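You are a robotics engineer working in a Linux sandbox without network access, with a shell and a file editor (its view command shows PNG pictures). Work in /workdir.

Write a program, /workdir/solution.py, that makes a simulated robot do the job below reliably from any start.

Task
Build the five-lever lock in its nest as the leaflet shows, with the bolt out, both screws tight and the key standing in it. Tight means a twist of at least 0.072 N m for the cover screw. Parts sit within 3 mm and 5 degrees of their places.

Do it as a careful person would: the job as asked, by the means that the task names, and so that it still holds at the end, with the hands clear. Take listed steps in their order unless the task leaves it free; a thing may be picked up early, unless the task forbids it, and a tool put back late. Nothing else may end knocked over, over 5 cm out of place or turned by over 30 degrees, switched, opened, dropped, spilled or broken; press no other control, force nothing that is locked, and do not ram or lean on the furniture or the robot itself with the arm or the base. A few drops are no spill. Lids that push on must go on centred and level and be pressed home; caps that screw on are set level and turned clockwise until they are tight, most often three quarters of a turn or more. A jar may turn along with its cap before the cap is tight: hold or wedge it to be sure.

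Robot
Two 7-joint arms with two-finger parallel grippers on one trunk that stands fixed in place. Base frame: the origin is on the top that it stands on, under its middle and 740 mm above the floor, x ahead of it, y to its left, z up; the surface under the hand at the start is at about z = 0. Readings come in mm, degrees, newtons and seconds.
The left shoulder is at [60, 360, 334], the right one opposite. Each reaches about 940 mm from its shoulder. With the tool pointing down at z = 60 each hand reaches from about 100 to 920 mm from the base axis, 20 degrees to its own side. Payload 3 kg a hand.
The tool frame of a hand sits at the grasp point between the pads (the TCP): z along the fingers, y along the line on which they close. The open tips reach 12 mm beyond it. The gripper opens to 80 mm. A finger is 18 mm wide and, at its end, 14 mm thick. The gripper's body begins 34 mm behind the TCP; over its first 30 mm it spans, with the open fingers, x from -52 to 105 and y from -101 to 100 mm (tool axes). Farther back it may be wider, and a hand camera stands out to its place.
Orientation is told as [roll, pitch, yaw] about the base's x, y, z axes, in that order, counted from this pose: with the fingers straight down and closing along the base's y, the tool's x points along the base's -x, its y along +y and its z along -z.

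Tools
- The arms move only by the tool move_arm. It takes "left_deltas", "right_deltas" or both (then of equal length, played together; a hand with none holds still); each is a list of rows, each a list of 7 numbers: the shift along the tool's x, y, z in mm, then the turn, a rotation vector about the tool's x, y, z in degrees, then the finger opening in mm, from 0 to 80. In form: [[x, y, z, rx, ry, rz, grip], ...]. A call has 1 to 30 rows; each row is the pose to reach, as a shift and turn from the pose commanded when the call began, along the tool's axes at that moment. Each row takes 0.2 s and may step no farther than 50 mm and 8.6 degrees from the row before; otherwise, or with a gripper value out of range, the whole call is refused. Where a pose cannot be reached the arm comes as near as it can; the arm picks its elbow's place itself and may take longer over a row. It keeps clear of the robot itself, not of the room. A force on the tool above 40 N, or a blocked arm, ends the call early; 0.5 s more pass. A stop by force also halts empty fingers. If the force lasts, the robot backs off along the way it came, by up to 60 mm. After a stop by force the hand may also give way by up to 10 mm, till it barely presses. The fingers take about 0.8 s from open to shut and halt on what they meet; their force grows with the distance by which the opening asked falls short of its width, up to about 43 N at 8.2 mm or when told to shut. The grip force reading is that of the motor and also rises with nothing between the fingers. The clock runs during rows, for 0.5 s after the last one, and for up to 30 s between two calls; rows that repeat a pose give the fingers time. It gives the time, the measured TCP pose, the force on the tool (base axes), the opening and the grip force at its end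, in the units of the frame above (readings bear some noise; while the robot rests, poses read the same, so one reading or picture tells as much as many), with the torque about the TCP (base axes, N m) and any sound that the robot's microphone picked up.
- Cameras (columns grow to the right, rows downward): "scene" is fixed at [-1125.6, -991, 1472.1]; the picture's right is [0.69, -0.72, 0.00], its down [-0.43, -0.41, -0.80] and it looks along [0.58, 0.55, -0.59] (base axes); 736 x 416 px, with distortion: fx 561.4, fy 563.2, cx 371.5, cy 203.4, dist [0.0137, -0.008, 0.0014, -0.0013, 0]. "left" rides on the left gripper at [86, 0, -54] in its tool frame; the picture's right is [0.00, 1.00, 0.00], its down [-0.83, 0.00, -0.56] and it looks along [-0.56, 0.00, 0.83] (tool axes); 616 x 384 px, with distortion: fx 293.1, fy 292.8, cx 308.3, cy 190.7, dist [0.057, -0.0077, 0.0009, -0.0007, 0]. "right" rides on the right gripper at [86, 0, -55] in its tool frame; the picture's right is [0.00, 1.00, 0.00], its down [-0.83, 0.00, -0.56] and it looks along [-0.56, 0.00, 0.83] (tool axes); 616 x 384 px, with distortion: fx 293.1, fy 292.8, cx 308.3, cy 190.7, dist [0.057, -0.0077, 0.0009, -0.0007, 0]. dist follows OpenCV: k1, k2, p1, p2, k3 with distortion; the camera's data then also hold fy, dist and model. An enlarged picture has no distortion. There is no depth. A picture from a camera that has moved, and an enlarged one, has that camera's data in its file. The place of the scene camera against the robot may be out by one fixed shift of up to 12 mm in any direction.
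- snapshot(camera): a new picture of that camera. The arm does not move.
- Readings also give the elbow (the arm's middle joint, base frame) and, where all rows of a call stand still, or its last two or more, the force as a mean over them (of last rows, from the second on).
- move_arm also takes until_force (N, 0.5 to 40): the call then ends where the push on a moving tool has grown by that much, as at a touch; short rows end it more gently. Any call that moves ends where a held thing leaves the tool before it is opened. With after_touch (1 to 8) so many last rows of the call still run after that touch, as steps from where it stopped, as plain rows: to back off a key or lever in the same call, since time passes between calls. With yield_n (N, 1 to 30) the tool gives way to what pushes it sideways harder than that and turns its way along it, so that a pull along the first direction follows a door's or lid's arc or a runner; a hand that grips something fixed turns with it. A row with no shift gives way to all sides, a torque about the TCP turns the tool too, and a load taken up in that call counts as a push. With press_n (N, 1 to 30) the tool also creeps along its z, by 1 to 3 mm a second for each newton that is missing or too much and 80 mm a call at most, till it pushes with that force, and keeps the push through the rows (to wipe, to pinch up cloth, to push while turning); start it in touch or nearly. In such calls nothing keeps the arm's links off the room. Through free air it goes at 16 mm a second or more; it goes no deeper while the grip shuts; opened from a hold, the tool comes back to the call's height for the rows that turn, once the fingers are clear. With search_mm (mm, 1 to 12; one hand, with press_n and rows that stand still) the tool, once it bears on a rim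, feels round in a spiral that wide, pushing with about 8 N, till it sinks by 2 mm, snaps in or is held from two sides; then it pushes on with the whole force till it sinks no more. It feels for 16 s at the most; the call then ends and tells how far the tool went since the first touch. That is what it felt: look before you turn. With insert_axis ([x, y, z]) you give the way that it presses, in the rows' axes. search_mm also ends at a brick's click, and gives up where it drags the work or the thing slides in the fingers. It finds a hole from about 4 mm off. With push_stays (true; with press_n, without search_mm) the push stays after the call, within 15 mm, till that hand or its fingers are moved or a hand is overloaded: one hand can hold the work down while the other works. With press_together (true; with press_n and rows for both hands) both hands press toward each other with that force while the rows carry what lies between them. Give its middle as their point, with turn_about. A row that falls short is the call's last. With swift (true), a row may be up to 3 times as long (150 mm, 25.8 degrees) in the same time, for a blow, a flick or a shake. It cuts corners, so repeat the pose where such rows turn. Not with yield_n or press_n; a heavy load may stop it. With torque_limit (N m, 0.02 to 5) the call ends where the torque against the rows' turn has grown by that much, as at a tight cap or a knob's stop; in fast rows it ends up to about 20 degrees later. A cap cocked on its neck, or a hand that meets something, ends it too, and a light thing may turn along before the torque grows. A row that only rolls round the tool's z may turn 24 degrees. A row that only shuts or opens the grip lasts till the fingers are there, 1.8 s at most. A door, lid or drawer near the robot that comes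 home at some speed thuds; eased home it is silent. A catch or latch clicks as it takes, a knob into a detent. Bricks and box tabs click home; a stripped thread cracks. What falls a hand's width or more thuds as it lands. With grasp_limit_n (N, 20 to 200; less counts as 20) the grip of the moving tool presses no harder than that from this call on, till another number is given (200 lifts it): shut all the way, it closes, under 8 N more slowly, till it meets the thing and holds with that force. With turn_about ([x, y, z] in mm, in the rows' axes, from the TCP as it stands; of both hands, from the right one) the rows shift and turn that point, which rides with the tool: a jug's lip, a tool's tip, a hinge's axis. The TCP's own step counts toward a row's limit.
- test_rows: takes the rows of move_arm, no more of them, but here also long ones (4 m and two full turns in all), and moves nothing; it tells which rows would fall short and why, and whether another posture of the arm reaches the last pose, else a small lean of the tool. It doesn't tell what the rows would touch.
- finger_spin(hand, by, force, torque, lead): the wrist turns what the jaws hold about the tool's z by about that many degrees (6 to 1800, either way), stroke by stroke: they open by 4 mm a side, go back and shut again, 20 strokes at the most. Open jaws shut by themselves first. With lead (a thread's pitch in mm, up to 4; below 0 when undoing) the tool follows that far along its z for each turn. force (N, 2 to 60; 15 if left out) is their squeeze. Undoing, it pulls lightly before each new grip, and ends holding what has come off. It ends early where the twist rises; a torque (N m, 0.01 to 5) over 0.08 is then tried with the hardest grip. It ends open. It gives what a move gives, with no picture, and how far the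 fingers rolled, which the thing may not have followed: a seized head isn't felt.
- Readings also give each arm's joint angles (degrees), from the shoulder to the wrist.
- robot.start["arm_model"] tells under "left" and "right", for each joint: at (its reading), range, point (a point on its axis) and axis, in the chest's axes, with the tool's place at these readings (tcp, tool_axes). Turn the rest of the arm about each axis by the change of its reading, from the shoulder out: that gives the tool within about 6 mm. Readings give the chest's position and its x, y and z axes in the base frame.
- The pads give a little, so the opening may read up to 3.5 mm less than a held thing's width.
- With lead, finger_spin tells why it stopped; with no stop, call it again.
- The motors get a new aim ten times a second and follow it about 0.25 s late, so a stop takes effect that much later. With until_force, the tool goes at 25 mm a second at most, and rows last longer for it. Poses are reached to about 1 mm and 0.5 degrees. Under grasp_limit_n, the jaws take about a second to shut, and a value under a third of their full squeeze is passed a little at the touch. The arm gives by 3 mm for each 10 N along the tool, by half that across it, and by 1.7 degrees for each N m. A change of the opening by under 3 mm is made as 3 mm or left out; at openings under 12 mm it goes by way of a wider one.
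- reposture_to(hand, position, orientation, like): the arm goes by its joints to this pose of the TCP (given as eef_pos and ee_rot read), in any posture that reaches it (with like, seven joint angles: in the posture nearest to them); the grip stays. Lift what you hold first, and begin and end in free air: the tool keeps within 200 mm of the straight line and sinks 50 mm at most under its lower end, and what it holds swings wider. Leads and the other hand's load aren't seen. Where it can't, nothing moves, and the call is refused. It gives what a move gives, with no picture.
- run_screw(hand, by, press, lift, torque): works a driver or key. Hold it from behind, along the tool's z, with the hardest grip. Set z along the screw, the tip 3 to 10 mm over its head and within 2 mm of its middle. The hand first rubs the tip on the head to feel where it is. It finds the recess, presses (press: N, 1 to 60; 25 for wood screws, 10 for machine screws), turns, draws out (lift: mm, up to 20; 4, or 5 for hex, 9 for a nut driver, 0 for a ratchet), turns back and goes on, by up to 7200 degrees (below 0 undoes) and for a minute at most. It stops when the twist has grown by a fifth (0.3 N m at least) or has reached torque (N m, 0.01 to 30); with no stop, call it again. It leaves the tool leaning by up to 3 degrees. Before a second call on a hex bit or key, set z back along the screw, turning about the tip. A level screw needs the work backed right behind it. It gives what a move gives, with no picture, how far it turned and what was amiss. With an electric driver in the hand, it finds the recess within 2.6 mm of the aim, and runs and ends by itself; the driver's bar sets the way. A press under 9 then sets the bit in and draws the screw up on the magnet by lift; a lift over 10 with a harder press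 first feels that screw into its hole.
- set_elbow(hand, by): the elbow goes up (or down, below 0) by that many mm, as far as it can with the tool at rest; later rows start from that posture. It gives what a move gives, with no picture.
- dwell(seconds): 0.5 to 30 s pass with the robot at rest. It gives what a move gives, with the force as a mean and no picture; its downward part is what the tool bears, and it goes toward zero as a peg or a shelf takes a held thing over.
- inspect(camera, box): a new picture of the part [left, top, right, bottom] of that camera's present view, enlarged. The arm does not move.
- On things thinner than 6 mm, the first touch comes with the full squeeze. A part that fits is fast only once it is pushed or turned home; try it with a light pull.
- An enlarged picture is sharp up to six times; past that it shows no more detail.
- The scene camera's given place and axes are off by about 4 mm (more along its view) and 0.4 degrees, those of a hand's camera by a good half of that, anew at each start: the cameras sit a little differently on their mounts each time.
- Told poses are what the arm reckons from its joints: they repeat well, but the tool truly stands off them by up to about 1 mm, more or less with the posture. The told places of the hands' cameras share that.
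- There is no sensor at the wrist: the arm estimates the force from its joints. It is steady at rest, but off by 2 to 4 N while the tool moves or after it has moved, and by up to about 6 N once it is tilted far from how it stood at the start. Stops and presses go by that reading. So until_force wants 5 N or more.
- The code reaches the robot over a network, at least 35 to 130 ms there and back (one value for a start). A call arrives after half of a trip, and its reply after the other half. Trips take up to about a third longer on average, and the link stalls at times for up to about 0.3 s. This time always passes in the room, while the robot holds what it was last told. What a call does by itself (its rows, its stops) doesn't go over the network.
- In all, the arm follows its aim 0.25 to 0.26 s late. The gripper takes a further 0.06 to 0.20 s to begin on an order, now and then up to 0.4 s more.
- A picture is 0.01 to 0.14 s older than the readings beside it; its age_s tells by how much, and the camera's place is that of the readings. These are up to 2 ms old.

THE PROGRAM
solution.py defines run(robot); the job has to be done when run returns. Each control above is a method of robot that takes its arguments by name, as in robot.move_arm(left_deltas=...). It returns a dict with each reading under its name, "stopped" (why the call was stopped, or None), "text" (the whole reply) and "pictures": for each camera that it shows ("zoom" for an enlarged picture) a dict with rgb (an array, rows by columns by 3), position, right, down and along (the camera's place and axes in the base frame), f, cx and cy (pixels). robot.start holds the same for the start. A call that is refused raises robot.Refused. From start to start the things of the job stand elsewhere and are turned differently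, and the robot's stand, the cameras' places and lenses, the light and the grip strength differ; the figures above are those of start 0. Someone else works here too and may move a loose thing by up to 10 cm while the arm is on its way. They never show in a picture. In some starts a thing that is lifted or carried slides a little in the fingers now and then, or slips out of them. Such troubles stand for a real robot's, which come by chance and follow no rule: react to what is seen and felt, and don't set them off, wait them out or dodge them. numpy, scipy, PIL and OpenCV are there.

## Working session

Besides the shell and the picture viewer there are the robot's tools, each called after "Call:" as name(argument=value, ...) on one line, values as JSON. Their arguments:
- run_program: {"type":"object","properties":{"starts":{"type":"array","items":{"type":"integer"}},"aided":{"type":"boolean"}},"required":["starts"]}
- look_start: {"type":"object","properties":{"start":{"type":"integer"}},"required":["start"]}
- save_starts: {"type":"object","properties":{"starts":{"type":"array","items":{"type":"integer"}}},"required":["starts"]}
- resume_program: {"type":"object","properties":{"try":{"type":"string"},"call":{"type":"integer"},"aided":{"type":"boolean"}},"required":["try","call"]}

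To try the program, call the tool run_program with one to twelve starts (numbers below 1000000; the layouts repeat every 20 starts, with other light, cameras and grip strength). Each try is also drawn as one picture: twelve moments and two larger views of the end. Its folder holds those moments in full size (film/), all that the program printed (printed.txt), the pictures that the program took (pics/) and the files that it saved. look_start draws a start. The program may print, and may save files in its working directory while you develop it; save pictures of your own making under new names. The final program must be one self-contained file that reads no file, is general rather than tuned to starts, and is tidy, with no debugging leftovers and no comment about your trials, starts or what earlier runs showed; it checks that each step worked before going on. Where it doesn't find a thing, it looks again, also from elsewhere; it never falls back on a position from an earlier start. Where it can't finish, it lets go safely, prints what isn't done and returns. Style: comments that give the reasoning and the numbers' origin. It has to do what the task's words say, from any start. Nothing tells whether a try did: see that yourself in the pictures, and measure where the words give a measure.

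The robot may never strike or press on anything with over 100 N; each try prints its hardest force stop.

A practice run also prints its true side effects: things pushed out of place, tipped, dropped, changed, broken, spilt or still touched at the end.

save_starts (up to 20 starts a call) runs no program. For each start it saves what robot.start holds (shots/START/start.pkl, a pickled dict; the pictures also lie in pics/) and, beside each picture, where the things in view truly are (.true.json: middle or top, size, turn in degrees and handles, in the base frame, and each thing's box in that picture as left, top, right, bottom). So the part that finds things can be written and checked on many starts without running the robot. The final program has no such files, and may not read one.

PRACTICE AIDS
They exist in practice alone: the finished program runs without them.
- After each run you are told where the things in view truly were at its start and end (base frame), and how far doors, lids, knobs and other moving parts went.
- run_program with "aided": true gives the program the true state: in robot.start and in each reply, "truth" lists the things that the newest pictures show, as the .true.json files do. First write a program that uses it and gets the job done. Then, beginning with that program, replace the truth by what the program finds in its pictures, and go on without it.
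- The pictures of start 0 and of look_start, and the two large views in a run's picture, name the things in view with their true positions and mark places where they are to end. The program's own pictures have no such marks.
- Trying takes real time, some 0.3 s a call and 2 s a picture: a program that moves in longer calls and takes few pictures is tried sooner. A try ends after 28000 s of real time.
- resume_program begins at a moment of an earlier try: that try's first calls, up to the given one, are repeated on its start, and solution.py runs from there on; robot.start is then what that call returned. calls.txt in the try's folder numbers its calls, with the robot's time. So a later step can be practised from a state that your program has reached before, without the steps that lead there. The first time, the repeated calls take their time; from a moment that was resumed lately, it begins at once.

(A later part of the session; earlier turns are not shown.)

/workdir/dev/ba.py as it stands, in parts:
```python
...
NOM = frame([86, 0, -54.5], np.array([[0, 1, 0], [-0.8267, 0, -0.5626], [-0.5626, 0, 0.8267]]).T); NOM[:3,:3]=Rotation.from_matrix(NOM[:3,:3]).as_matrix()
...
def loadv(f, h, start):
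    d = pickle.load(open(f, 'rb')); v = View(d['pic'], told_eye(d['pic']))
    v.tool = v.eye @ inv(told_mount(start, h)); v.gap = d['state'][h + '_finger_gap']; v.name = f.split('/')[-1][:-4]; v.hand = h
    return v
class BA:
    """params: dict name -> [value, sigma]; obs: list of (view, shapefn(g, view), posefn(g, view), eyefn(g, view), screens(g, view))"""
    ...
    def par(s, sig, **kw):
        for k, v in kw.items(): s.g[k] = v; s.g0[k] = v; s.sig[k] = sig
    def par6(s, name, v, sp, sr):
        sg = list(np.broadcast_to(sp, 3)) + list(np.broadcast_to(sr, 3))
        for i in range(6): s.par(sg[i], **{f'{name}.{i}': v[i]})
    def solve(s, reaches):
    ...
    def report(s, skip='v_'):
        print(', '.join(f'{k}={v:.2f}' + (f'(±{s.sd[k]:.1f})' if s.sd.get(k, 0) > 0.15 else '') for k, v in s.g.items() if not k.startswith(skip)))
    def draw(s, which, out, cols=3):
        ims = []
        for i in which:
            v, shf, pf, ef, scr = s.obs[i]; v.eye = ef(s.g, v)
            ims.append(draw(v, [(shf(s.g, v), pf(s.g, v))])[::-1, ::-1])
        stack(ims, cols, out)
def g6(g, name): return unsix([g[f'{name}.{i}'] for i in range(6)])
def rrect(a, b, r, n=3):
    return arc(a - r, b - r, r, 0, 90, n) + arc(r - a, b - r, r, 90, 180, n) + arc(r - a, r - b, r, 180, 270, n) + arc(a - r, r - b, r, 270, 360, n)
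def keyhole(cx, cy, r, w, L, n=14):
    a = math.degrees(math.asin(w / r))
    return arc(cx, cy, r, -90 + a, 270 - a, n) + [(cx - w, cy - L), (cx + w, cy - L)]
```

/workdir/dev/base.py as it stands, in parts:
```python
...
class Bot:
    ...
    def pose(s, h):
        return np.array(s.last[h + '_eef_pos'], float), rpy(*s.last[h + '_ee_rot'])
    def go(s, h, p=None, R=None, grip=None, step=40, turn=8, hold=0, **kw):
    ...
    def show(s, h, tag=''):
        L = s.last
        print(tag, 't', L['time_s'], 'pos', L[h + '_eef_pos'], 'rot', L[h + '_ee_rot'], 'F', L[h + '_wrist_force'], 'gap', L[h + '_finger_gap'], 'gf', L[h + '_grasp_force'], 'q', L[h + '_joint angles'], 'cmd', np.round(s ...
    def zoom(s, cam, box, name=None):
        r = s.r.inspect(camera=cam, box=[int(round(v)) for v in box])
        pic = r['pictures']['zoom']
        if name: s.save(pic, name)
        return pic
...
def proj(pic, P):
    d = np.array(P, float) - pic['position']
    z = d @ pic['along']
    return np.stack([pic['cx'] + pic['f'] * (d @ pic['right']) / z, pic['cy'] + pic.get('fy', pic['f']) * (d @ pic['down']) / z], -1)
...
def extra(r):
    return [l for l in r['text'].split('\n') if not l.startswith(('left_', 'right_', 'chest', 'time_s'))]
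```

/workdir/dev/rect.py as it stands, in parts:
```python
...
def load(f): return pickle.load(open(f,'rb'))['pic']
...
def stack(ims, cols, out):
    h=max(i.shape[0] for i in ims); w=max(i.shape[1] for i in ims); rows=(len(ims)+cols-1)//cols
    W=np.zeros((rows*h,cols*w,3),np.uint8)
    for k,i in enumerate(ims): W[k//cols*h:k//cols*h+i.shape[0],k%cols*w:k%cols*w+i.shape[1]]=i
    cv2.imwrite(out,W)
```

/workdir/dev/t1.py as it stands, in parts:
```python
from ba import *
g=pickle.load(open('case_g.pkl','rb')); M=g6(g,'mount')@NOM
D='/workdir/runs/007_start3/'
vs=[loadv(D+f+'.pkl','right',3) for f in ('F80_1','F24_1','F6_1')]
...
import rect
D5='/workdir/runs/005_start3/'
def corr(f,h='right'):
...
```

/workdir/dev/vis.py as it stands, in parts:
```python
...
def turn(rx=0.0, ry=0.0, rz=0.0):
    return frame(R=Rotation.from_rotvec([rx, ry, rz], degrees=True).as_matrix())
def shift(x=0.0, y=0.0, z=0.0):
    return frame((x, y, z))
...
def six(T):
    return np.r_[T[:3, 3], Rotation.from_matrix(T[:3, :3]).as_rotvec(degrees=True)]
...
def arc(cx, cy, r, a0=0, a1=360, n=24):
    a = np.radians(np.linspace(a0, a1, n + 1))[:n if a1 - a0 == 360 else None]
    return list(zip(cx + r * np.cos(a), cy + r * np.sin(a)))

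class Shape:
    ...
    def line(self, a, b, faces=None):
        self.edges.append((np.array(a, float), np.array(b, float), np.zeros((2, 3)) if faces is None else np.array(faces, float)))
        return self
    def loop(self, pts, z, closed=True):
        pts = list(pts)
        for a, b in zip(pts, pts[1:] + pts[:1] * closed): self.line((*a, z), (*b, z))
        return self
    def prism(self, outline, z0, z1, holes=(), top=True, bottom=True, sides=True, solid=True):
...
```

View /workdir/pics/a.png

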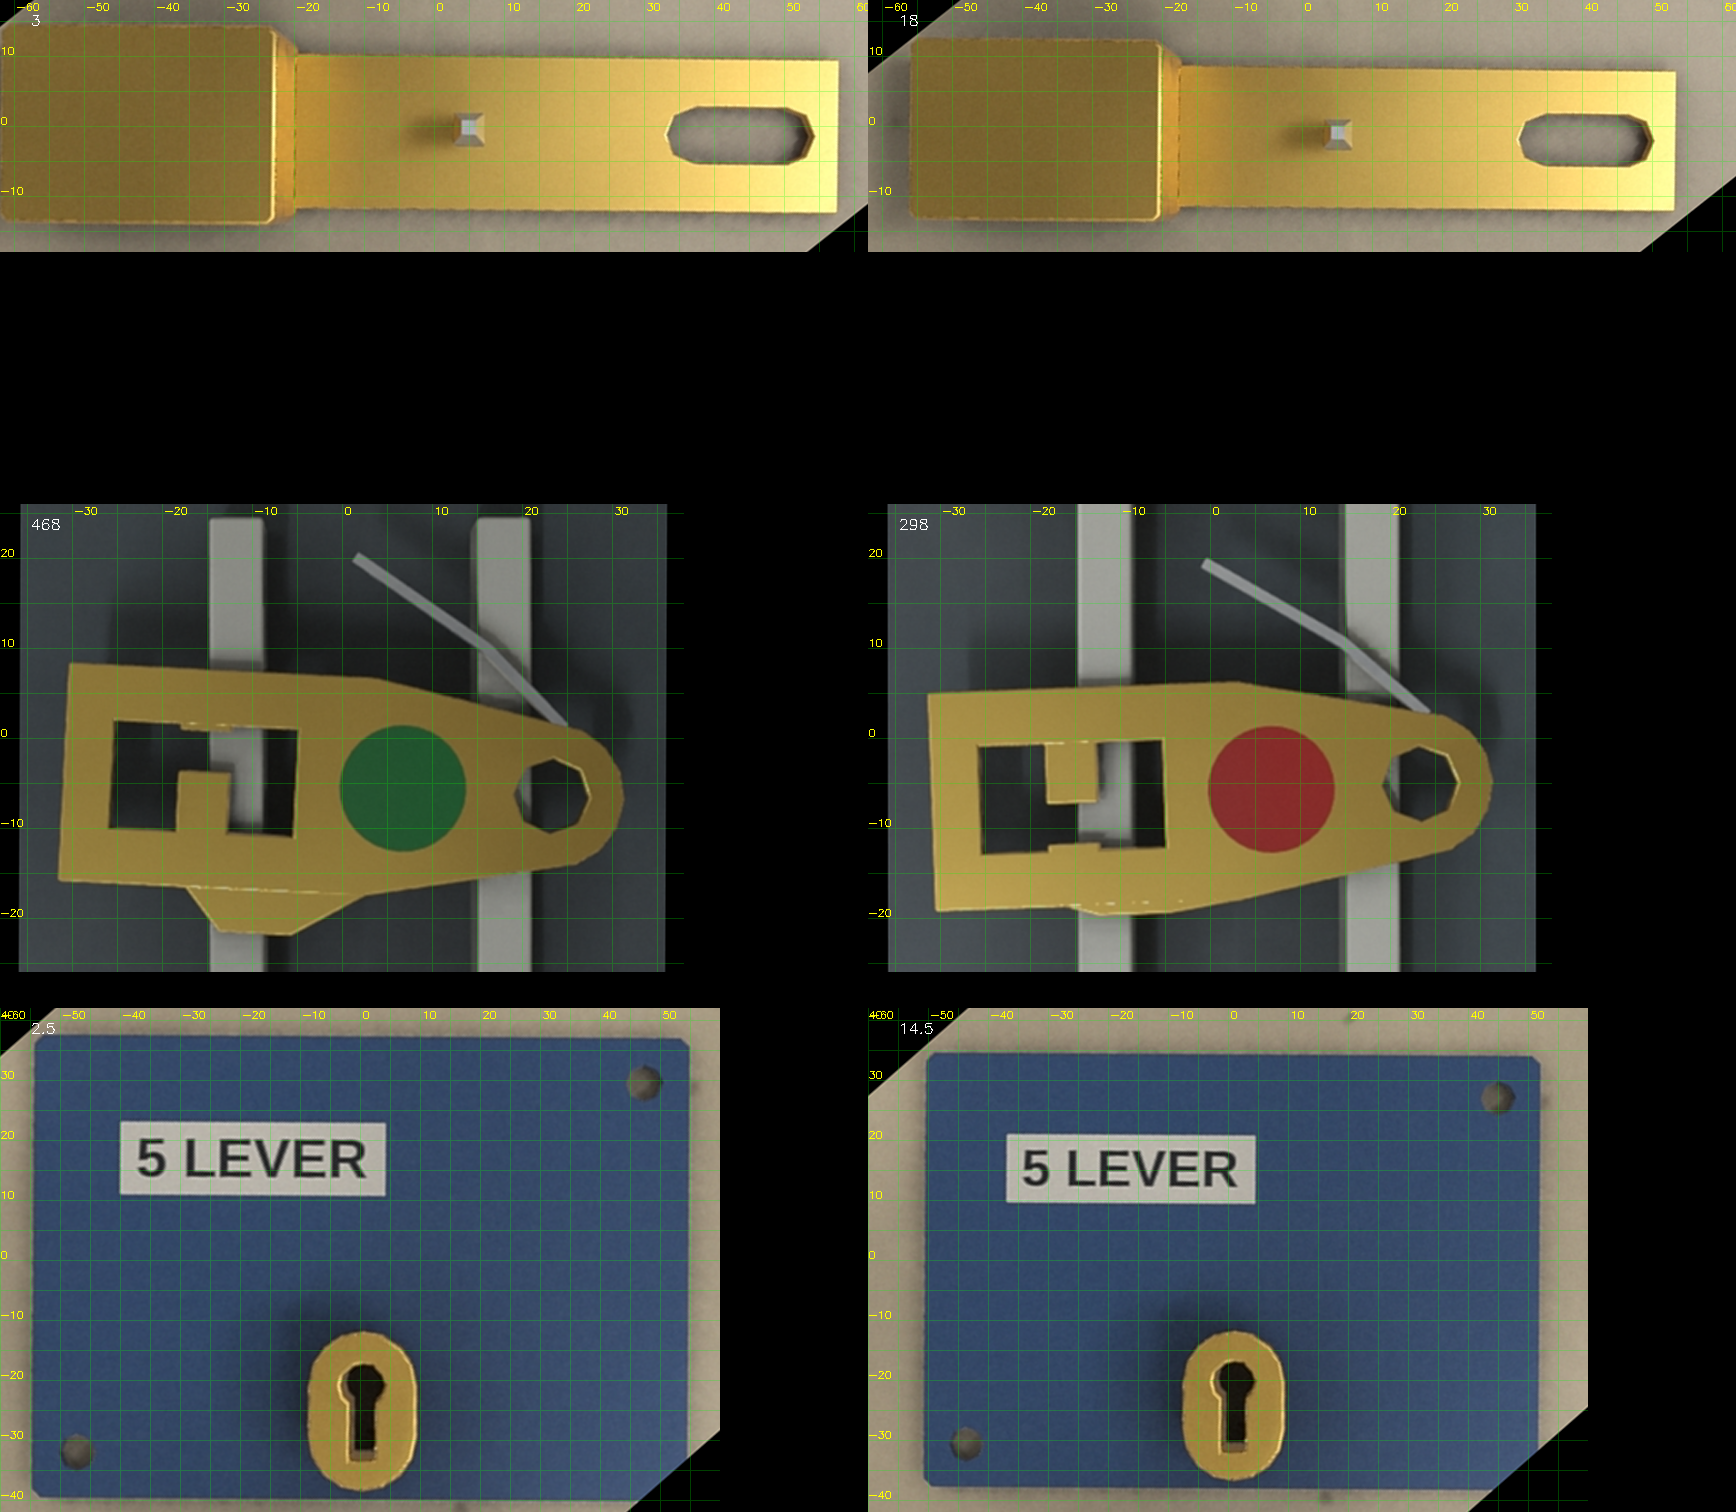

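```bash
cd /workdir/dev && export OPENBLAS_NUM_THREADS=1 && cat > ba2.py <<'EOF'
from ba import *
gc=pickle.load(open('case_g.pkl','rb')); M=g6(gc,'mount')@NOM
D='/workdir/runs/007_start3/'; D5='/workdir/runs/005_start3/'
def run(B, shape, files, pose, sp=(2,2,0.01), sr=(0.05,0.05,2), draw=(), first=(3,2,1.5,1)):
    B.par6('obj', pose, sp, sr)
    for f in files:
        v = loadv(f + '.pkl', 'right', 3); key = 'v_' + f[-1] + f[14:17]
        if key + '.0' not in B.g: B.par6(key, np.zeros(6), 0.25, 0.04)
        B.obs.append((v, shape, lambda g, v: shift(*[g[f'obj.{i}'] for i in range(3)])@turn(rz=g['obj.5'])@turn(rx=g['obj.3'],ry=g['obj.4']), lambda g, v, key=key: v.tool @ g6(g, key) @ M, None))
    sig = dict(B.sig)
    for k in B.sig:
        if not k.startswith(('obj','v_')): B.sig[k] = 0
    B.solve(first); B.sig = sig
    B.solve([1, 0.8, 0.6, 0.4, 0.3, 0.3]); B.report()
    from vis import draw as dr
    out=[]
    for i in draw:
        v, shf, pf, ef, scr = B.obs[i]; v.eye = ef(B.g, v); out.append(dr(v, [(shf(B.g, v), pf(B.g, v))])[::-1, ::-1])
    return out
ims=[]
B=BA(); B.par(1,x0=-57,x1=-22,hw=13,hh=18,x2=57,tw=11,th=3,sx=4,sw=2,sz=14,pw=1,pz=16.5,s0=36.2,s1=49,sr=4.2); B.sig['sx']=0
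def bolt(g,v):
    s=Shape(); c=0.8; x0,x1,w=g['x0'],g['x1'],g['hw']
    s.prism([(x0,-w+c),(x0+c,-w),(x1-c,-w),(x1,-w+c),(x1,w-c),(x1-c,w),(x0+c,w),(x0,w-c)],0,g['hh'])
    s.prism([(x1,-g['tw']),(g['x2'],-g['tw']),(g['x2'],g['tw']),(x1,g['tw'])],0,g['th'],[arc(g['s1'],0,g['sr'],-90,90,4)+arc(g['s0'],0,g['sr'],90,270,4)])
    sq=lambda w:[(g['sx']+a*w,b*w) for a,b in ((-1,-1),(1,-1),(1,1),(-1,1))]
    s.prism(sq(g['sw']),g['th'],g['sz']); s.prism(sq(g['pw']),g['sz'],g['pz'],bottom=False,sides=False)
    return s
ims+=run(B,bolt,[D5+'deadbolt%d'%k for k in range(4)],[382,-194,0,0,0,-128],draw=(1,2))
B=BA(); B.par(1,a=54.5,b=38.5,t=2.5,hx=47,hy=31,hr=2.9,kx=1,ky=-19,kr=3.6,kw=2.2,kl=12,bw=8.7,by0=-19,by1=-27,bz=14.5,l0=-39.5,l1=4.5,m0=12,m1=24)
def cover(g,v):
    s=Shape(); s.prism(rrect(g['a'],g['b'],1.5,1),0,g['t'],[arc(g['hx'],g['hy'],g['hr'],n=8),arc(-g['hx'],-g['hy'],g['hr'],n=8)])
    s.prism(arc(g['kx'],g['by0'],g['bw'],0,180,8)+arc(g['kx'],g['by1'],g['bw'],180,360,8),g['t'],g['bz'],[keyhole(g['kx'],g['ky'],g['kr'],g['kw'],g['kl'])])
    s.loop([(g['l0'],g['m0']),(g['l1'],g['m0']),(g['l1'],g['m1']),(g['l0'],g['m1'])],g['t'])
    return s
ims+=run(B,cover,[D+'cover%d'%k for k in range(4)]+[D+'boss%d'%k for k in range(4)],[172,-69,0,0,0,-131],draw=(1,5,6))
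B=BA(); B.par(1,ro=7.5,ri=3.7,wo=4.5,wi=2.3,L=11.5,h=18.6)
def curtain(g,v):
    ko=keyhole(0,0,g['ro'],g['wo'],g['L']); ki=keyhole(0,0,g['ri'],g['wi'],g['L'])
    return Shape(0.5).prism(ko[-1:]+ko[:-1]+(ki[-1:]+ki[:-1])[::-1],0,g['h'])
ims+=run(B,curtain,[D5+'curtain%d'%k for k in range(4)],[324.5,-32,0,0,0,-118],draw=(1,2))
# fingers
B=BA(); P=dict(A=[9.3,9.6,-5.7],B=[9.2,0.33,-5.6],C=[9,9.8,9.4],D=[9,14.6,9.4],E=[9.3,14.6,-5.9],G=[-8.2,0.33,-5.5],H=[-8.3,8.44,-5.7],I=[7.4,0.33,10.96],K=[7.4,9.5,10.96])
for k,p in P.items():
    for i in range(3): B.par(0.5,**{k+str(i):p[i]})
B.par(0.3,dy=0)
def fing(g,v):
    s=Shape(0.5)
    for sg in (-1,1):
        q={k:np.array([g[k+'0'],sg*(g[k+'1']+v.gap/2)+g['dy'],g[k+'2']]) for k in P}
        for a,b in ('AC','ED','AB','GH','IK'): s.line(q[a]*0.93+q[b]*0.07,q[b]*0.93+q[a]*0.07)
    return s
B.par6('mount',six(g6(gc,'mount')),0.0,0.0)
for gp in (80,50,24,6):
    for sg in (1,-1):
        B.obs.append((loadv(D+'F%d_%d.pkl'%(gp,sg),'right',3),fing,lambda g,v:np.eye(4),lambda g,v:g6(g,'mount')@NOM,None))
B.solve([1,0.6,0.4,0.3,0.2,0.2]); B.report()
for i in (1,6):
    v=B.obs[i][0]; ims.append(draw(v,[(fing(B.g,v),np.eye(4))])[::-1,::-1])
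stack(ims,3,'/workdir/pics/a.png')
EOF
python3 ba2.py
```

```text
median |r| 0.158
median |r| 0.038
x0=-57.12, x1=-21.77, hw=12.92, hh=17.82, x2=56.62, tw=10.94, th=2.71, sx=4.00, sw=2.03, sz=15.12, pw=0.96, pz=17.73, s0=36.22, s1=49.13, sr=4.08, obj.0=380.52, obj.1=-194.38, obj.2=-0.00, obj.3=0.01, obj.4=-0.01, obj.5=-128.60
median |r| 0.088
median |r| 0.039
a=54.70, b=38.70, t=2.07, hx=47.13, hy=31.08, hr=3.04, kx=0.97, ky=-19.08, kr=3.44, kw=2.06, kl=11.74, bw=8.42, by0=-19.02, by1=-27.18, bz=14.02, l0=-40.29, l1=4.03, m0=11.97, m1=24.16, obj.0=171.01, obj.1=-68.30, obj.2=0.00, obj.3=-0.02, obj.4=-0.03, obj.5=-131.32
median |r| 0.109
median |r| 0.049
ro=7.49, ri=3.40, wo=4.58, wi=2.12, L=11.41, h=18.32, obj.0=323.50, obj.1=-31.37, obj.2=0.00, obj.3=0.02, obj.4=0.01, obj.5=-118.57
median |r| 0.028
A0=9.47(±0.2), A1=9.47, A2=-5.71, B0=9.23(±0.4), B1=0.33(±0.5), B2=-5.56(±0.3), C0=9.36, C1=9.53, C2=9.40(±0.5), D0=9.10(±0.2), D1=14.45, D2=9.40(±0.5), E0=9.34(±0.2), E1=14.47, E2=-5.90(±0.5), G0=-8.24(±0.4), G1=0.33(±0.5), G2=-5.57(±0.2), H0=-8.33(±0.4), H1=8.44(±0.5), H2=-5.75(±0.2), I0=7.40(±0.4), I1=0.33(±0.5), I2=10.96(±0.3), K0=7.53(±0.4), K1=9.50(±0.5), K2=11.11(±0.3), dy=0.24, mount.0=-0.73, mount.1=0.82, mount.2=-0.20, mount.3=0.12, mount.4=0.17, mount.5=-0.21
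```

View /workdir/pics/a.png

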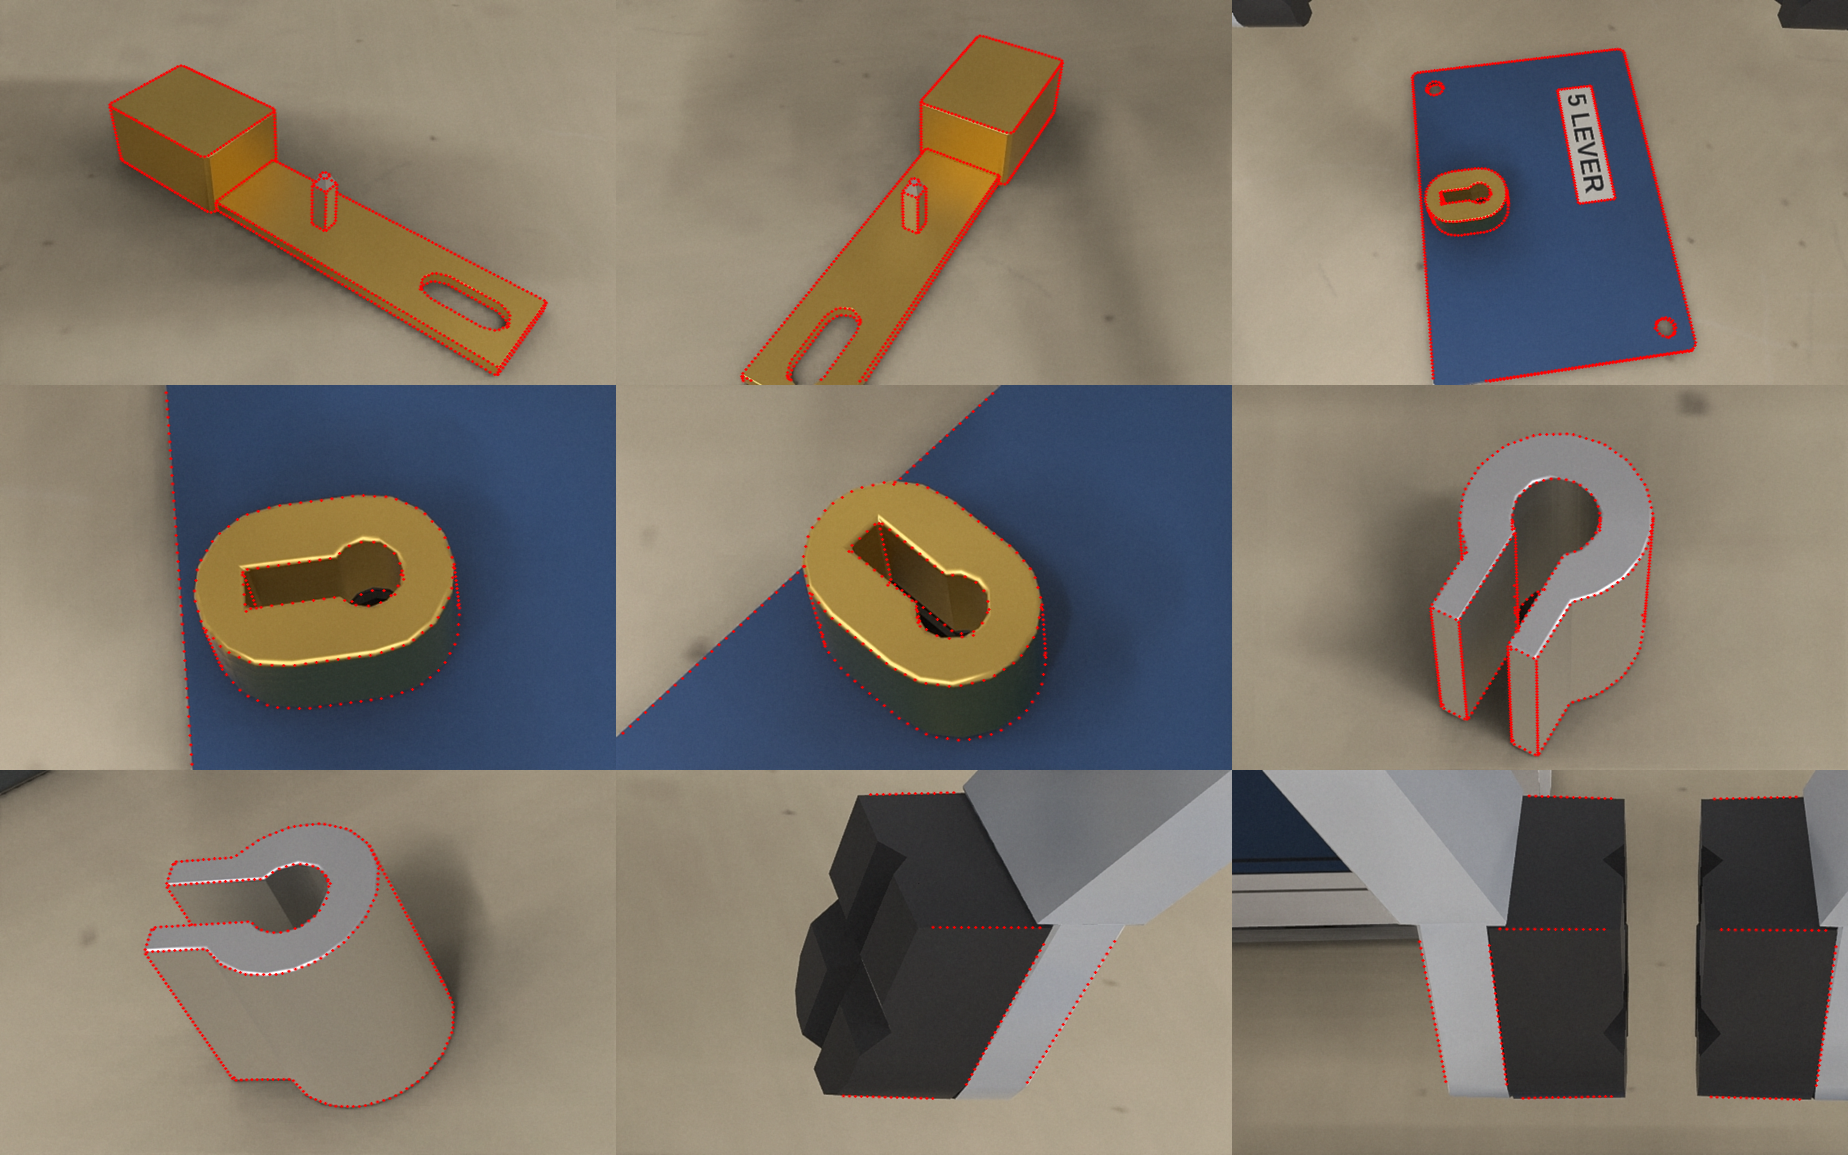

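```bash
cd /workdir/dev && export OPENBLAS_NUM_THREADS=1 && cat > ba3.py <<'EOF'
exec(open('ba2.py').read().split("ims=[]")[0])
ims=[]
B=BA(); B.par(1,x0=-54.5,w=12,x1=-20.5,r=7.8,hr=4.1,w0=-49.2,w1=-28.5,ww=6,b0=-41.8,b1=-36,dx=-16.8,dr=7,c0=-40.5,c1=-36.5,c2=-28.5,c3=-21,s0x=1.2,s0y=7.8,s1x=-8,s1y=16,s2x=-23.3,s2y=25,t=2); B.par(0.1,sw=0.55)
Y={468:(-3,4.7,5.5,0.6),413:(-1,0,3,-1.5),354:(3,3,1.5,-3),298:(2,1,-0.7,-5.2),241:(1,2,2,-2.5)}
Y[413]=(-1,0.01,3.8,-0.7)
for y,(yaw,bel,g1,g0) in Y.items():
    B.par(1,**{f'bel{y}':bel,f'g1_{y}':g1,f'g0_{y}':g0}); B.par(3,**{f'ox{y}':333,f'oy{y}':y-5.5,f'oa{y}':yaw})
B.par6('mount',np.zeros(6),2,0.25)
def lever(g,v):
    y=v.y; s=Shape(0.7); w=g['w']
    out=[(g['x0'],w),(g['x0'],-w),(g['c0'],-w),(g['c1'],-w-g[f'bel{y}']),(g['c2'],-w-g[f'bel{y}']),(g['c3'],-w)]+arc(0,0,g['r'],-72,72,6)+[(g['x1'],w)]
    a,b=g['ww'],g[f'g1_{y}']; c=g[f'g0_{y}']
    win=[(g['w0'],a),(g['w0'],-a),(g['b0'],-a),(g['b0'],c),(g['b1'],c),(g['b1'],-a),(g['w1'],-a),(g['w1'],a),(g['b1'],a),(g['b1'],b),(g['b0'],b),(g['b0'],a)]
    s.prism(out,0,g['t'],[win,arc(0,0,g['hr'],n=8)]); s.loop(arc(g['dx'],0,g['dr']),g['t'])
    for sg in (-1,1): s.loop([(g[f's{i}x']+sg*g['sw']*0.6,g[f's{i}y']+sg*g['sw']*0.8) for i in range(3)],g['t']-0.3,False)
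    return s
for y in Y:
    for k in range(3 if y==241 else 2):
        v=loadv(D+f'lev{y}_{k}.pkl','left',3); v.y=y; key=f'v_{y}{k}'; B.par6(key,np.zeros(6),0.25,0.04)
        B.obs.append((v,lever,lambda g,v:shift(g[f'ox{v.y}'],g[f'oy{v.y}'],12)@turn(rz=g[f'oa{v.y}']),lambda g,v,key=key:v.tool@g6(g,key)@g6(g,'mount')@NOM,None))
sig=dict(B.sig)
for k in B.sig:
    if not k.startswith(('o','v_','mount')): B.sig[k]=0
B.solve([3,2,1.5,1]); B.sig=sig; B.solve([1.5,1,0.8,0.6,0.4,0.3]); B.report()
for i in (0,2,4,6,10):
    v, shf, pf, ef, scr = B.obs[i]; v.eye = ef(B.g, v); ims.append(draw(v, [(shf(B.g, v), pf(B.g, v))])[::-1, ::-1])
B=BA(); B.par(0.5,R=4.6,h=2.6,H=4,rt=3.3,r=2.4,L=12,c=0.8,rc=1.7)
def lathe(s,prof,rings,n=24):
    for (r0,z0),(r1,z1) in zip(prof,prof[1:]):
        for a in np.radians(np.arange(n)*360/n):
            F=[((z1-z0)*np.cos(a+d),(z1-z0)*np.sin(a+d),r0-r1) for d in (-np.pi/n,np.pi/n)]
            s.line((r0*np.cos(a),r0*np.sin(a),z0),(r1*np.cos(a),r1*np.sin(a),z1),F)
        s.solids.append([arc(0,0,min(r0,r1)),[],z0,z1,None])
    for i in rings: s.loop(arc(0,0,prof[i][0],n=n),prof[i][1])
def screw(g,v):
    s=Shape(0.5); lathe(s,[(g['rc'],-g['L']),(g['r'],g['c']-g['L']),(g['r'],0)],[0]); lathe(s,[(g['R'],0),(g['R'],g['h']),(g['rt'],g['H'])],[0,1,2]); return s
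B.par(3,ox=294,oy=-64.3,oz=4.5,oa=-18,ob=79)
for k in range(4):
    v=loadv(D5+f'screw{k}.pkl','right',3); key=f'v_{k}'; B.par6(key,np.zeros(6),0.25,0.04)
    B.obs.append((v,screw,lambda g,v:shift(g['ox'],g['oy'],g['oz'])@turn(rz=g['oa'])@turn(ry=g['ob']),lambda g,v,key=key:v.tool@g6(g,key)@M,None))
sig=dict(B.sig)
for k in B.sig:
    if not k.startswith(('o','v_')): B.sig[k]=0
B.solve([3,3,2,2,1.5,1,1]); B.sig=sig; B.solve([1,0.8,0.6,0.4,0.3]); B.report()
for i in range(4):
    v, shf, pf, ef, scr = B.obs[i]; v.eye = ef(B.g, v); ims.append(draw(v, [(shf(B.g, v), pf(B.g, v))])[::-1, ::-1])
stack(ims,3,'/workdir/pics/a.png')
EOF
python3 ba3.py
```

```text
median |r| 0.117
median |r| 0.023
x0=-54.73(±0.3), w=12.21, x1=-20.40, r=8.08, hr=4.21, w0=-49.30(±0.3), w1=-28.77(±0.2), ww=5.98, b0=-41.89(±0.2), b1=-36.14(±0.2), dx=-16.67, dr=7.12, c0=-40.57(±0.2), c1=-36.37(±0.2), c2=-28.26(±0.2), c3=-20.60, s0x=1.10(±0.7), s0y=7.69(±0.7), s1x=-8.29, s1y=16.35, s2x=-22.98(±0.8), s2y=25.51(±0.5), t=0.02, sw=0.65, bel468=4.80, g1_468=5.38, g0_468=0.78, ox468=331.79(±0.3), oy468=460.38(±0.3), oa468=-2.89(±0.2), bel413=-0.05, g1_413=3.85, g0_413=-0.71, ox413=331.94(±0.3), oy413=404.42(±0.3), oa413=-0.94(±0.2), bel354=3.60, g1_354=2.35, g0_354=-2.22, ox354=332.02(±0.3), oy354=349.22(±0.3), oa354=3.12(±0.2), bel298=1.15, g1_298=-0.68, g0_298=-5.19, ox298=332.05(±0.3), oy298=291.79(±0.3), oa298=2.14(±0.2), bel241=2.35, g1_241=0.87, g0_241=-2.39, ox241=332.15(±0.3), oy241=234.39(±0.3), oa241=1.17(±0.2), mount.0=1.55(±0.5), mount.1=-1.39(±0.3), mount.2=0.93(±0.8), mount.3=-0.02, mount.4=-0.30, mount.5=0.09(±0.2)
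median |r| 0.131
median |r| 0.052
R=4.57, h=3.03, H=4.23, rt=3.36, r=2.46, L=11.96, c=1.26(±0.2), rc=1.74, ox=294.57, oy=-65.25, oz=4.63(±0.3), oa=-18.93(±0.2), ob=77.87(±0.3)
```

View /workdir/pics/a.png

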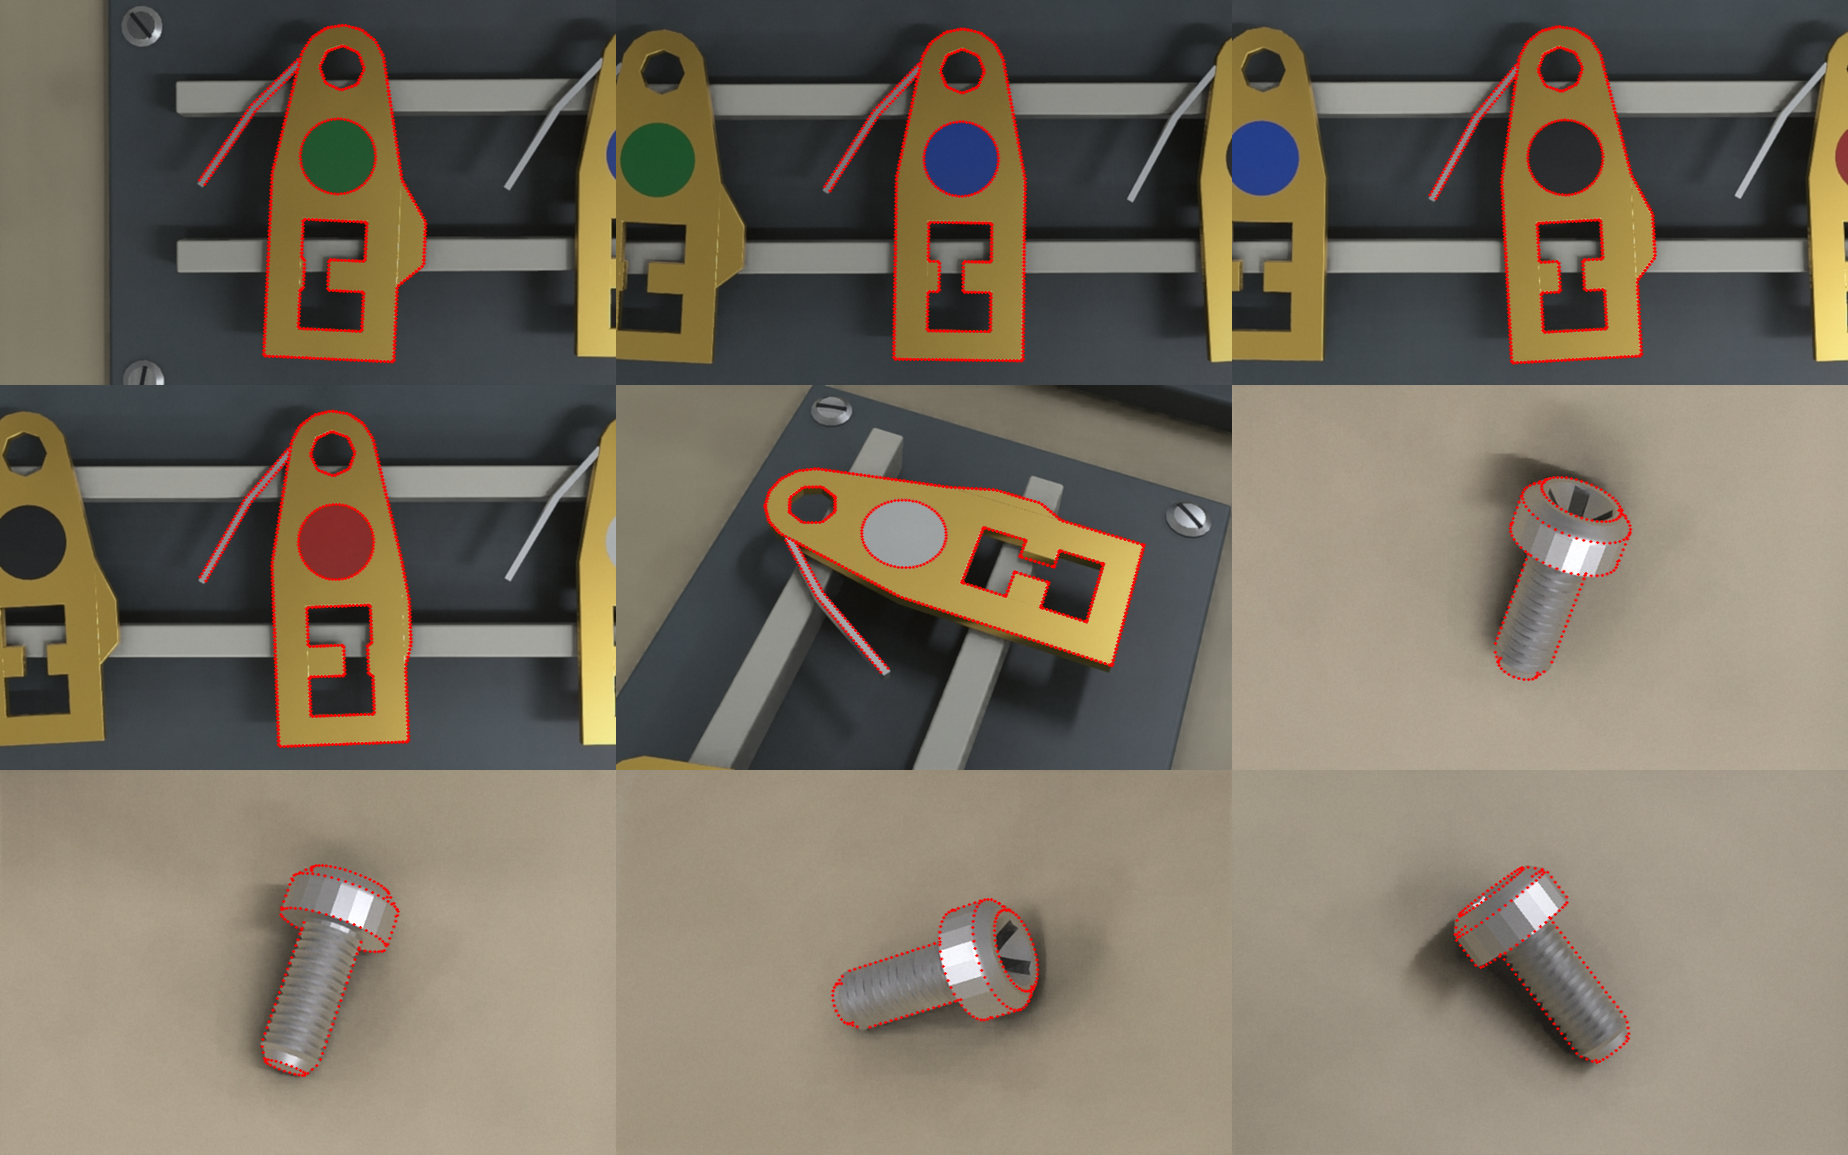

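```bash
cd /workdir/dev && export OPENBLAS_NUM_THREADS=1 && cat > t2.py <<'EOF'
import json
from rect import *
ims=[]
for s in range(20):
    d=pickle.load(open(f'../shots/{s}/start.pkl','rb')); T={}
    for c in ['scene','left','right']:
        for t in json.load(open(f'../shots/{s}/pics/000_{c}.true.json'))['things']: T[t['name']]=t
    L=T['leaflet']; yaw=np.radians(L['yaw']); u=np.array([np.cos(yaw),np.sin(yaw),0]); fw=np.array([-np.sin(yaw),np.cos(yaw),0])
    up=fw*np.cos(np.radians(62))+np.array([0,0,1])*np.sin(np.radians(62)); c=np.array(L['centre'])-fw*26
    X,Y=np.meshgrid(np.arange(-215,215,1.),np.arange(120,-50,-1.)); P=c+X[...,None]*u+Y[...,None]*up
    pic=d['pictures']['scene']; uv=proj(pic,P).astype(np.float32); im=cv2.remap(pic['rgb'],uv[...,0],uv[...,1],cv2.INTER_CUBIC)[...,::-1].copy()
    cv2.putText(im,str(s),(2,15),0,0.6,(0,0,255),2); ims.append(im)
stack(ims,4,'../pics/a.png')
EOF
python3 t2.py; cd ..; cat > dev/e1.py <<'EOF'
def run(robot):
    b = Bot(robot)
    def rp(h, p, o, like=None):
        t0 = b.last['time_s']; w=time.time()
        try:
            b.last = robot.reposture_to(hand=h, position=p, orientation=o, **({'like': like} if like else {}))
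        except robot.Refused as e:
            print('REFUSED', p, o, e); return
        b.cmd[h] = b.pose(h); L=b.last
        print(p, o, 'dt %.1f wall %.1f' % (L['time_s'] - t0, time.time()-w), L[h+'_eef_pos'], L[h+'_ee_rot'], L[h+'_joint angles'], L['stopped'], [l for l in extra(L) if 'allow' not in l])
    rp('left', [350, 354, 100], [0, 20, 0], [0, 0, 0, 160, 0, 40, 0])
    rp('left', [350, 354, 100], [0, 20, 0], [30, 0, -30, 160, 0, 40, 0])
    rp('left', [350, 354, 100], [0, 20, 0], [0, 0, 0, 160, 0, 40, 0])
    rp('left', [330, 100, 100], [0, 0, 90], [30, 0, 10, 160, 0, 30, 130])
    rp('left', [350, 500, 200], [0, 20, 0], [0, 0, 0, 160, 0, 40, 0])
    rp('right', [400, -200, 100], [0, 0, 0], [20, 0, 0, 160, 0, 30, 20])
    rp('right', [400, -200, 100], [0, 0, 170])
    rp('right', [57, -175, 80], [0, 0, -90])
    rp('right', [400, -200, 100], [0, 0, 0], [20, 0, 0, 160, 0, 30, 20])
    rp('right', [650, -150, 60], [0, 0, 0])
    rp('right', [500, -480, 60], [0, 0, 0])
    rp('right', [536, 337, 100], [0, 0, 0])
    r = robot.inspect(camera='right', box=[0, 0, 616, 384]); print(r.keys(), {k: v for k, v in r['pictures']['zoom'].items() if k != 'rgb'}, r['pictures']['zoom']['rgb'].shape)
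    r = robot.inspect(camera='right', box=[100, 100, 200, 300]); print({k: v for k, v in r['pictures']['zoom'].items() if k != 'rgb'}, r['pictures']['zoom']['rgb'].shape)
    r = robot.inspect(camera='right', box=[100, 100, 300, 300]); print(r['pictures']['zoom']['f'], r['pictures']['zoom']['rgb'].shape)
EOF
cat dev/base.py dev/e1.py > solution.py
```

```text
(no output)
```

View /workdir/pics/a.png

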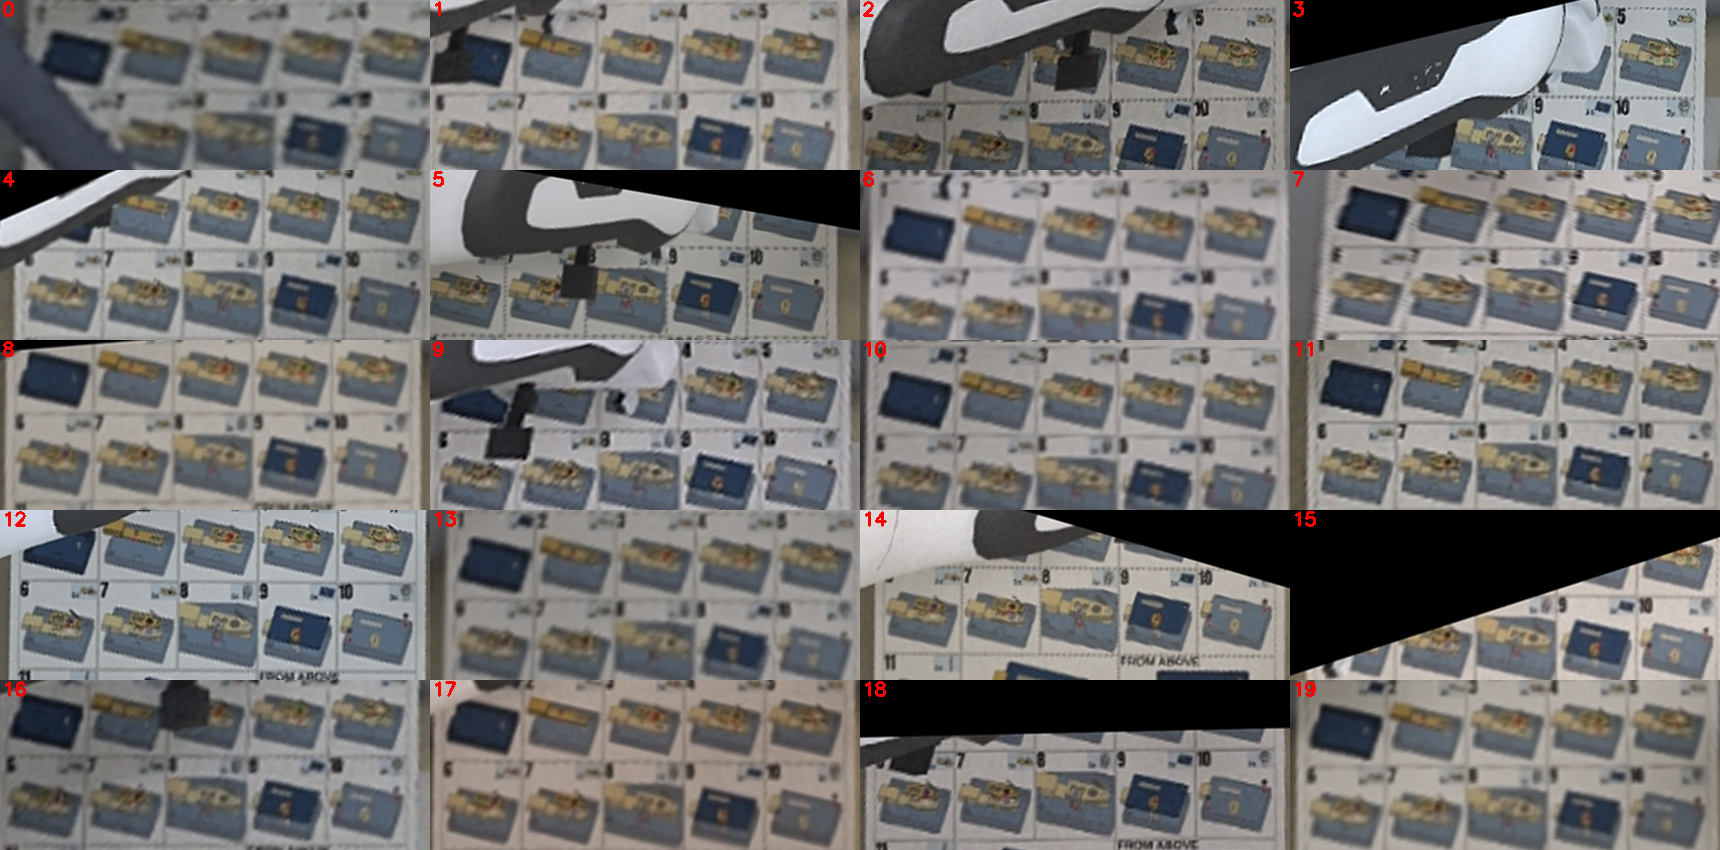

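Call:
run_program(starts=[3])

```text
start 3: the program ran to its end; ended at 28 s after 15 calls; force stops 0; side effects: stock carton was pushed out of place; picture: runs/008_start3/film.png
truly, at the start (base frame, mm): deadbolt middle [382.0, -194.0, 9.0], turned -128.0 degrees; red-dot lever middle [310.0, 298.0, 13.0], turned 2.0 degrees; green-dot lever middle [310.0, 468.0, 13.0], turned -3.0 degrees; white-dot lever middle [310.0, 241.0, 13.0], turned 1.0 degrees; blue-dot lever middle [310.0, 413.0, 13.0], turned -1.0 degrees; black-dot lever middle [310.0, 354.0, 13.0], turned 3.0 degrees; keyhole curtain middle [323.0, -31.0, 9.0], turned -118.0 degrees; lock cover middle [172.0, -69.0, 7.0], turned -131.0 degrees; lever key middle [266.0, -273.0, 41.0], turned -90.0 degrees; cover screw middle [205.0, 99.0, 4.0], turned -148.0 degrees; cover screw middle [292.0, -64.0, 4.0], turned 162.0 degrees; leaflet middle [536.0, 337.0, 133.0], turned -87.0 degrees; yellow screwdriver middle [577.0, -5.0, 15.0], turned -90.0 degrees; stock carton middle [650.0, -340.0, 45.0], turned -95.0 degrees; lock case middle [303.0, 98.0, 20.0], turned -90.0 degrees
truly, at the end (base frame, mm): deadbolt middle [382.0, -194.0, 9.0], turned -128.0 degrees; red-dot lever middle [310.0, 298.0, 13.0], turned 2.0 degrees; green-dot lever middle [310.0, 468.0, 13.0], turned -3.0 degrees; white-dot lever middle [310.0, 241.0, 13.0], turned 1.0 degrees; blue-dot lever middle [310.0, 413.0, 13.0], turned -1.0 degrees; black-dot lever middle [310.0, 354.0, 13.0], turned 3.0 degrees; keyhole curtain middle [323.0, -31.0, 9.0], turned -118.0 degrees; lock cover middle [172.0, -69.0, 7.0], turned -131.0 degrees; lever key middle [266.0, -273.0, 41.0], turned -90.0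 degrees; cover screw middle [205.0, 99.0, 4.0], turned -148.0 degrees; cover screw middle [292.0, -64.0, 4.0], turned 162.0 degrees; stock carton middle [631.0, -540.0, 45.0], turned -47.0 degrees; key packet middle [413.0, -625.0, 9.0], turned -96.0 degrees; brass padlock middle [303.0, -618.0, 9.0], turned -82.0 degrees; leaflet middle [536.0, 337.0, 133.0], turned -87.0 degrees; lock case middle [303.0, 98.0, 20.0], turned -90.0 degrees
[350, 354, 100] [0, 20, 0] dt 1.2 wall 0.6 [349.9, 353.8, 100.2] [-0.2, 20.1, -0.1] [2.4, -3.2, -1.4, 162.3, 0.6, 41.0, 0.4] None []
[350, 354, 100] [0, 20, 0] dt 1.6 wall 0.6 [349.8, 353.8, 100.1] [-0.1, 20.1, -0.1] [19.0, -3.3, -18.4, 162.3, -1.1, 41.0, 1.7] None []
[350, 354, 100] [0, 20, 0] dt 1.3 wall 0.5 [349.7, 353.8, 100.1] [-0.1, 20.2, -0.1] [4.1, -3.2, -3.1, 162.3, 0.3, 41.0, 0.6] None []
[330, 100, 100] [0, 0, 90] dt 3.5 wall 1.5 [330.1, 99.7, 99.7] [0.0, 0.0, 90.1] [-40.2, -49.1, 97.6, 153.7, 75.1, 50.8, 84.3] None []
[350, 500, 200] [0, 20, 0] dt 3.6 wall 2.0 [349.4, 499.7, 199.7] [0.1, 20.0, 0.1] [-19.2, -16.3, -3.0, 155.6, -9.6, 59.7, -15.7] None []
[400, -200, 100] [0, 0, 0] dt 2.2 wall 0.9 [399.9, -199.8, 99.7] [0.0, -0.1, 0.0] [19.7, 1.8, 5.4, 160.5, -0.5, 17.6, 25.6] None []
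[400, -200, 100] [0, 0, 170] dt 3.7 wall 2.0 [399.7, -200.3, 99.9] [-0.2, 0.1, 170.1] [111.3, -37.2, -99.1, 154.8, -67.1, 40.2, -99.2] None []
[57, -175, 80] [0, 0, -90] dt 2.6 wall 1.2 [56.6, -175.5, 79.6] [0.0, 0.1, -90.0] [149.9, 7.9, -72.4, 166.1, -145.7, -13.6, -45.8] None []
[400, -200, 100] [0, 0, 0] dt 1.3 wall 1.3 [56.9, -159.6, 78.2] [-0.8, 1.6, -101.0] [145.2, 8.1, -70.0, 165.8, -138.7, -13.0, -44.0] stopped (right hand): the arm was blocked (arm near the robot's body); the commanded pose is now the measured one ['stops so far: 1', "stopped (right hand): the arm was blocked (arm near the robot's body); the commanded pose is now the measured one"]
[650, -150, 60] [0, 0, 0] dt 4.4 wall 1.9 [650.0, -150.3, 59.8] [0.0, -0.1, 0.0] [16.5, 36.6, 3.1, 109.4, -3.3, 34.0, 21.7] None ['stops so far: 1']
[500, -480, 60] [0, 0, 0] dt 2.5 wall 1.5 [500.5, -479.2, 60.3] [0.0, -0.1, 0.1] [-17.2, 17.9, 1.8, 144.9, -1.8, 17.2, -13.9] None ['stops so far: 1']
REFUSED [536, 337, 100] [0, 0, 0] it found no way there; nothing moved
dict_keys(['stopped', 'text', '1.02 times; it has an f, cx and cy of its own', 'pictures']) {'position': array([ 414.3, -478.9,  114.7]), 'right': array([-0.    ,  1.    , -0.0011]), 'down': array([8.269e-01, 6.000e-04, 5.623e-01]), 'along': array([ 5.623e-01, -8.000e-04, -8.269e-01]), 'f': 300.1, 'cx': 307.6, 'cy': 191.4, 'age_s': 0.024} (385, 616, 3)
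{'position': array([ 414.3, -478.9,  114.7]), 'right': array([-0.   ,  1.   , -0.001]), 'down': array([8.269e-01, 6.000e-04, 5.623e-01]), 'along': array([ 5.623e-01, -8.000e-04, -8.269e-01]), 'f': 571.9, 'cx': 595.8, 'cy': 174.9, 'age_s': 0.027} (385, 616, 3)
567.6 (385, 616, 3)
```

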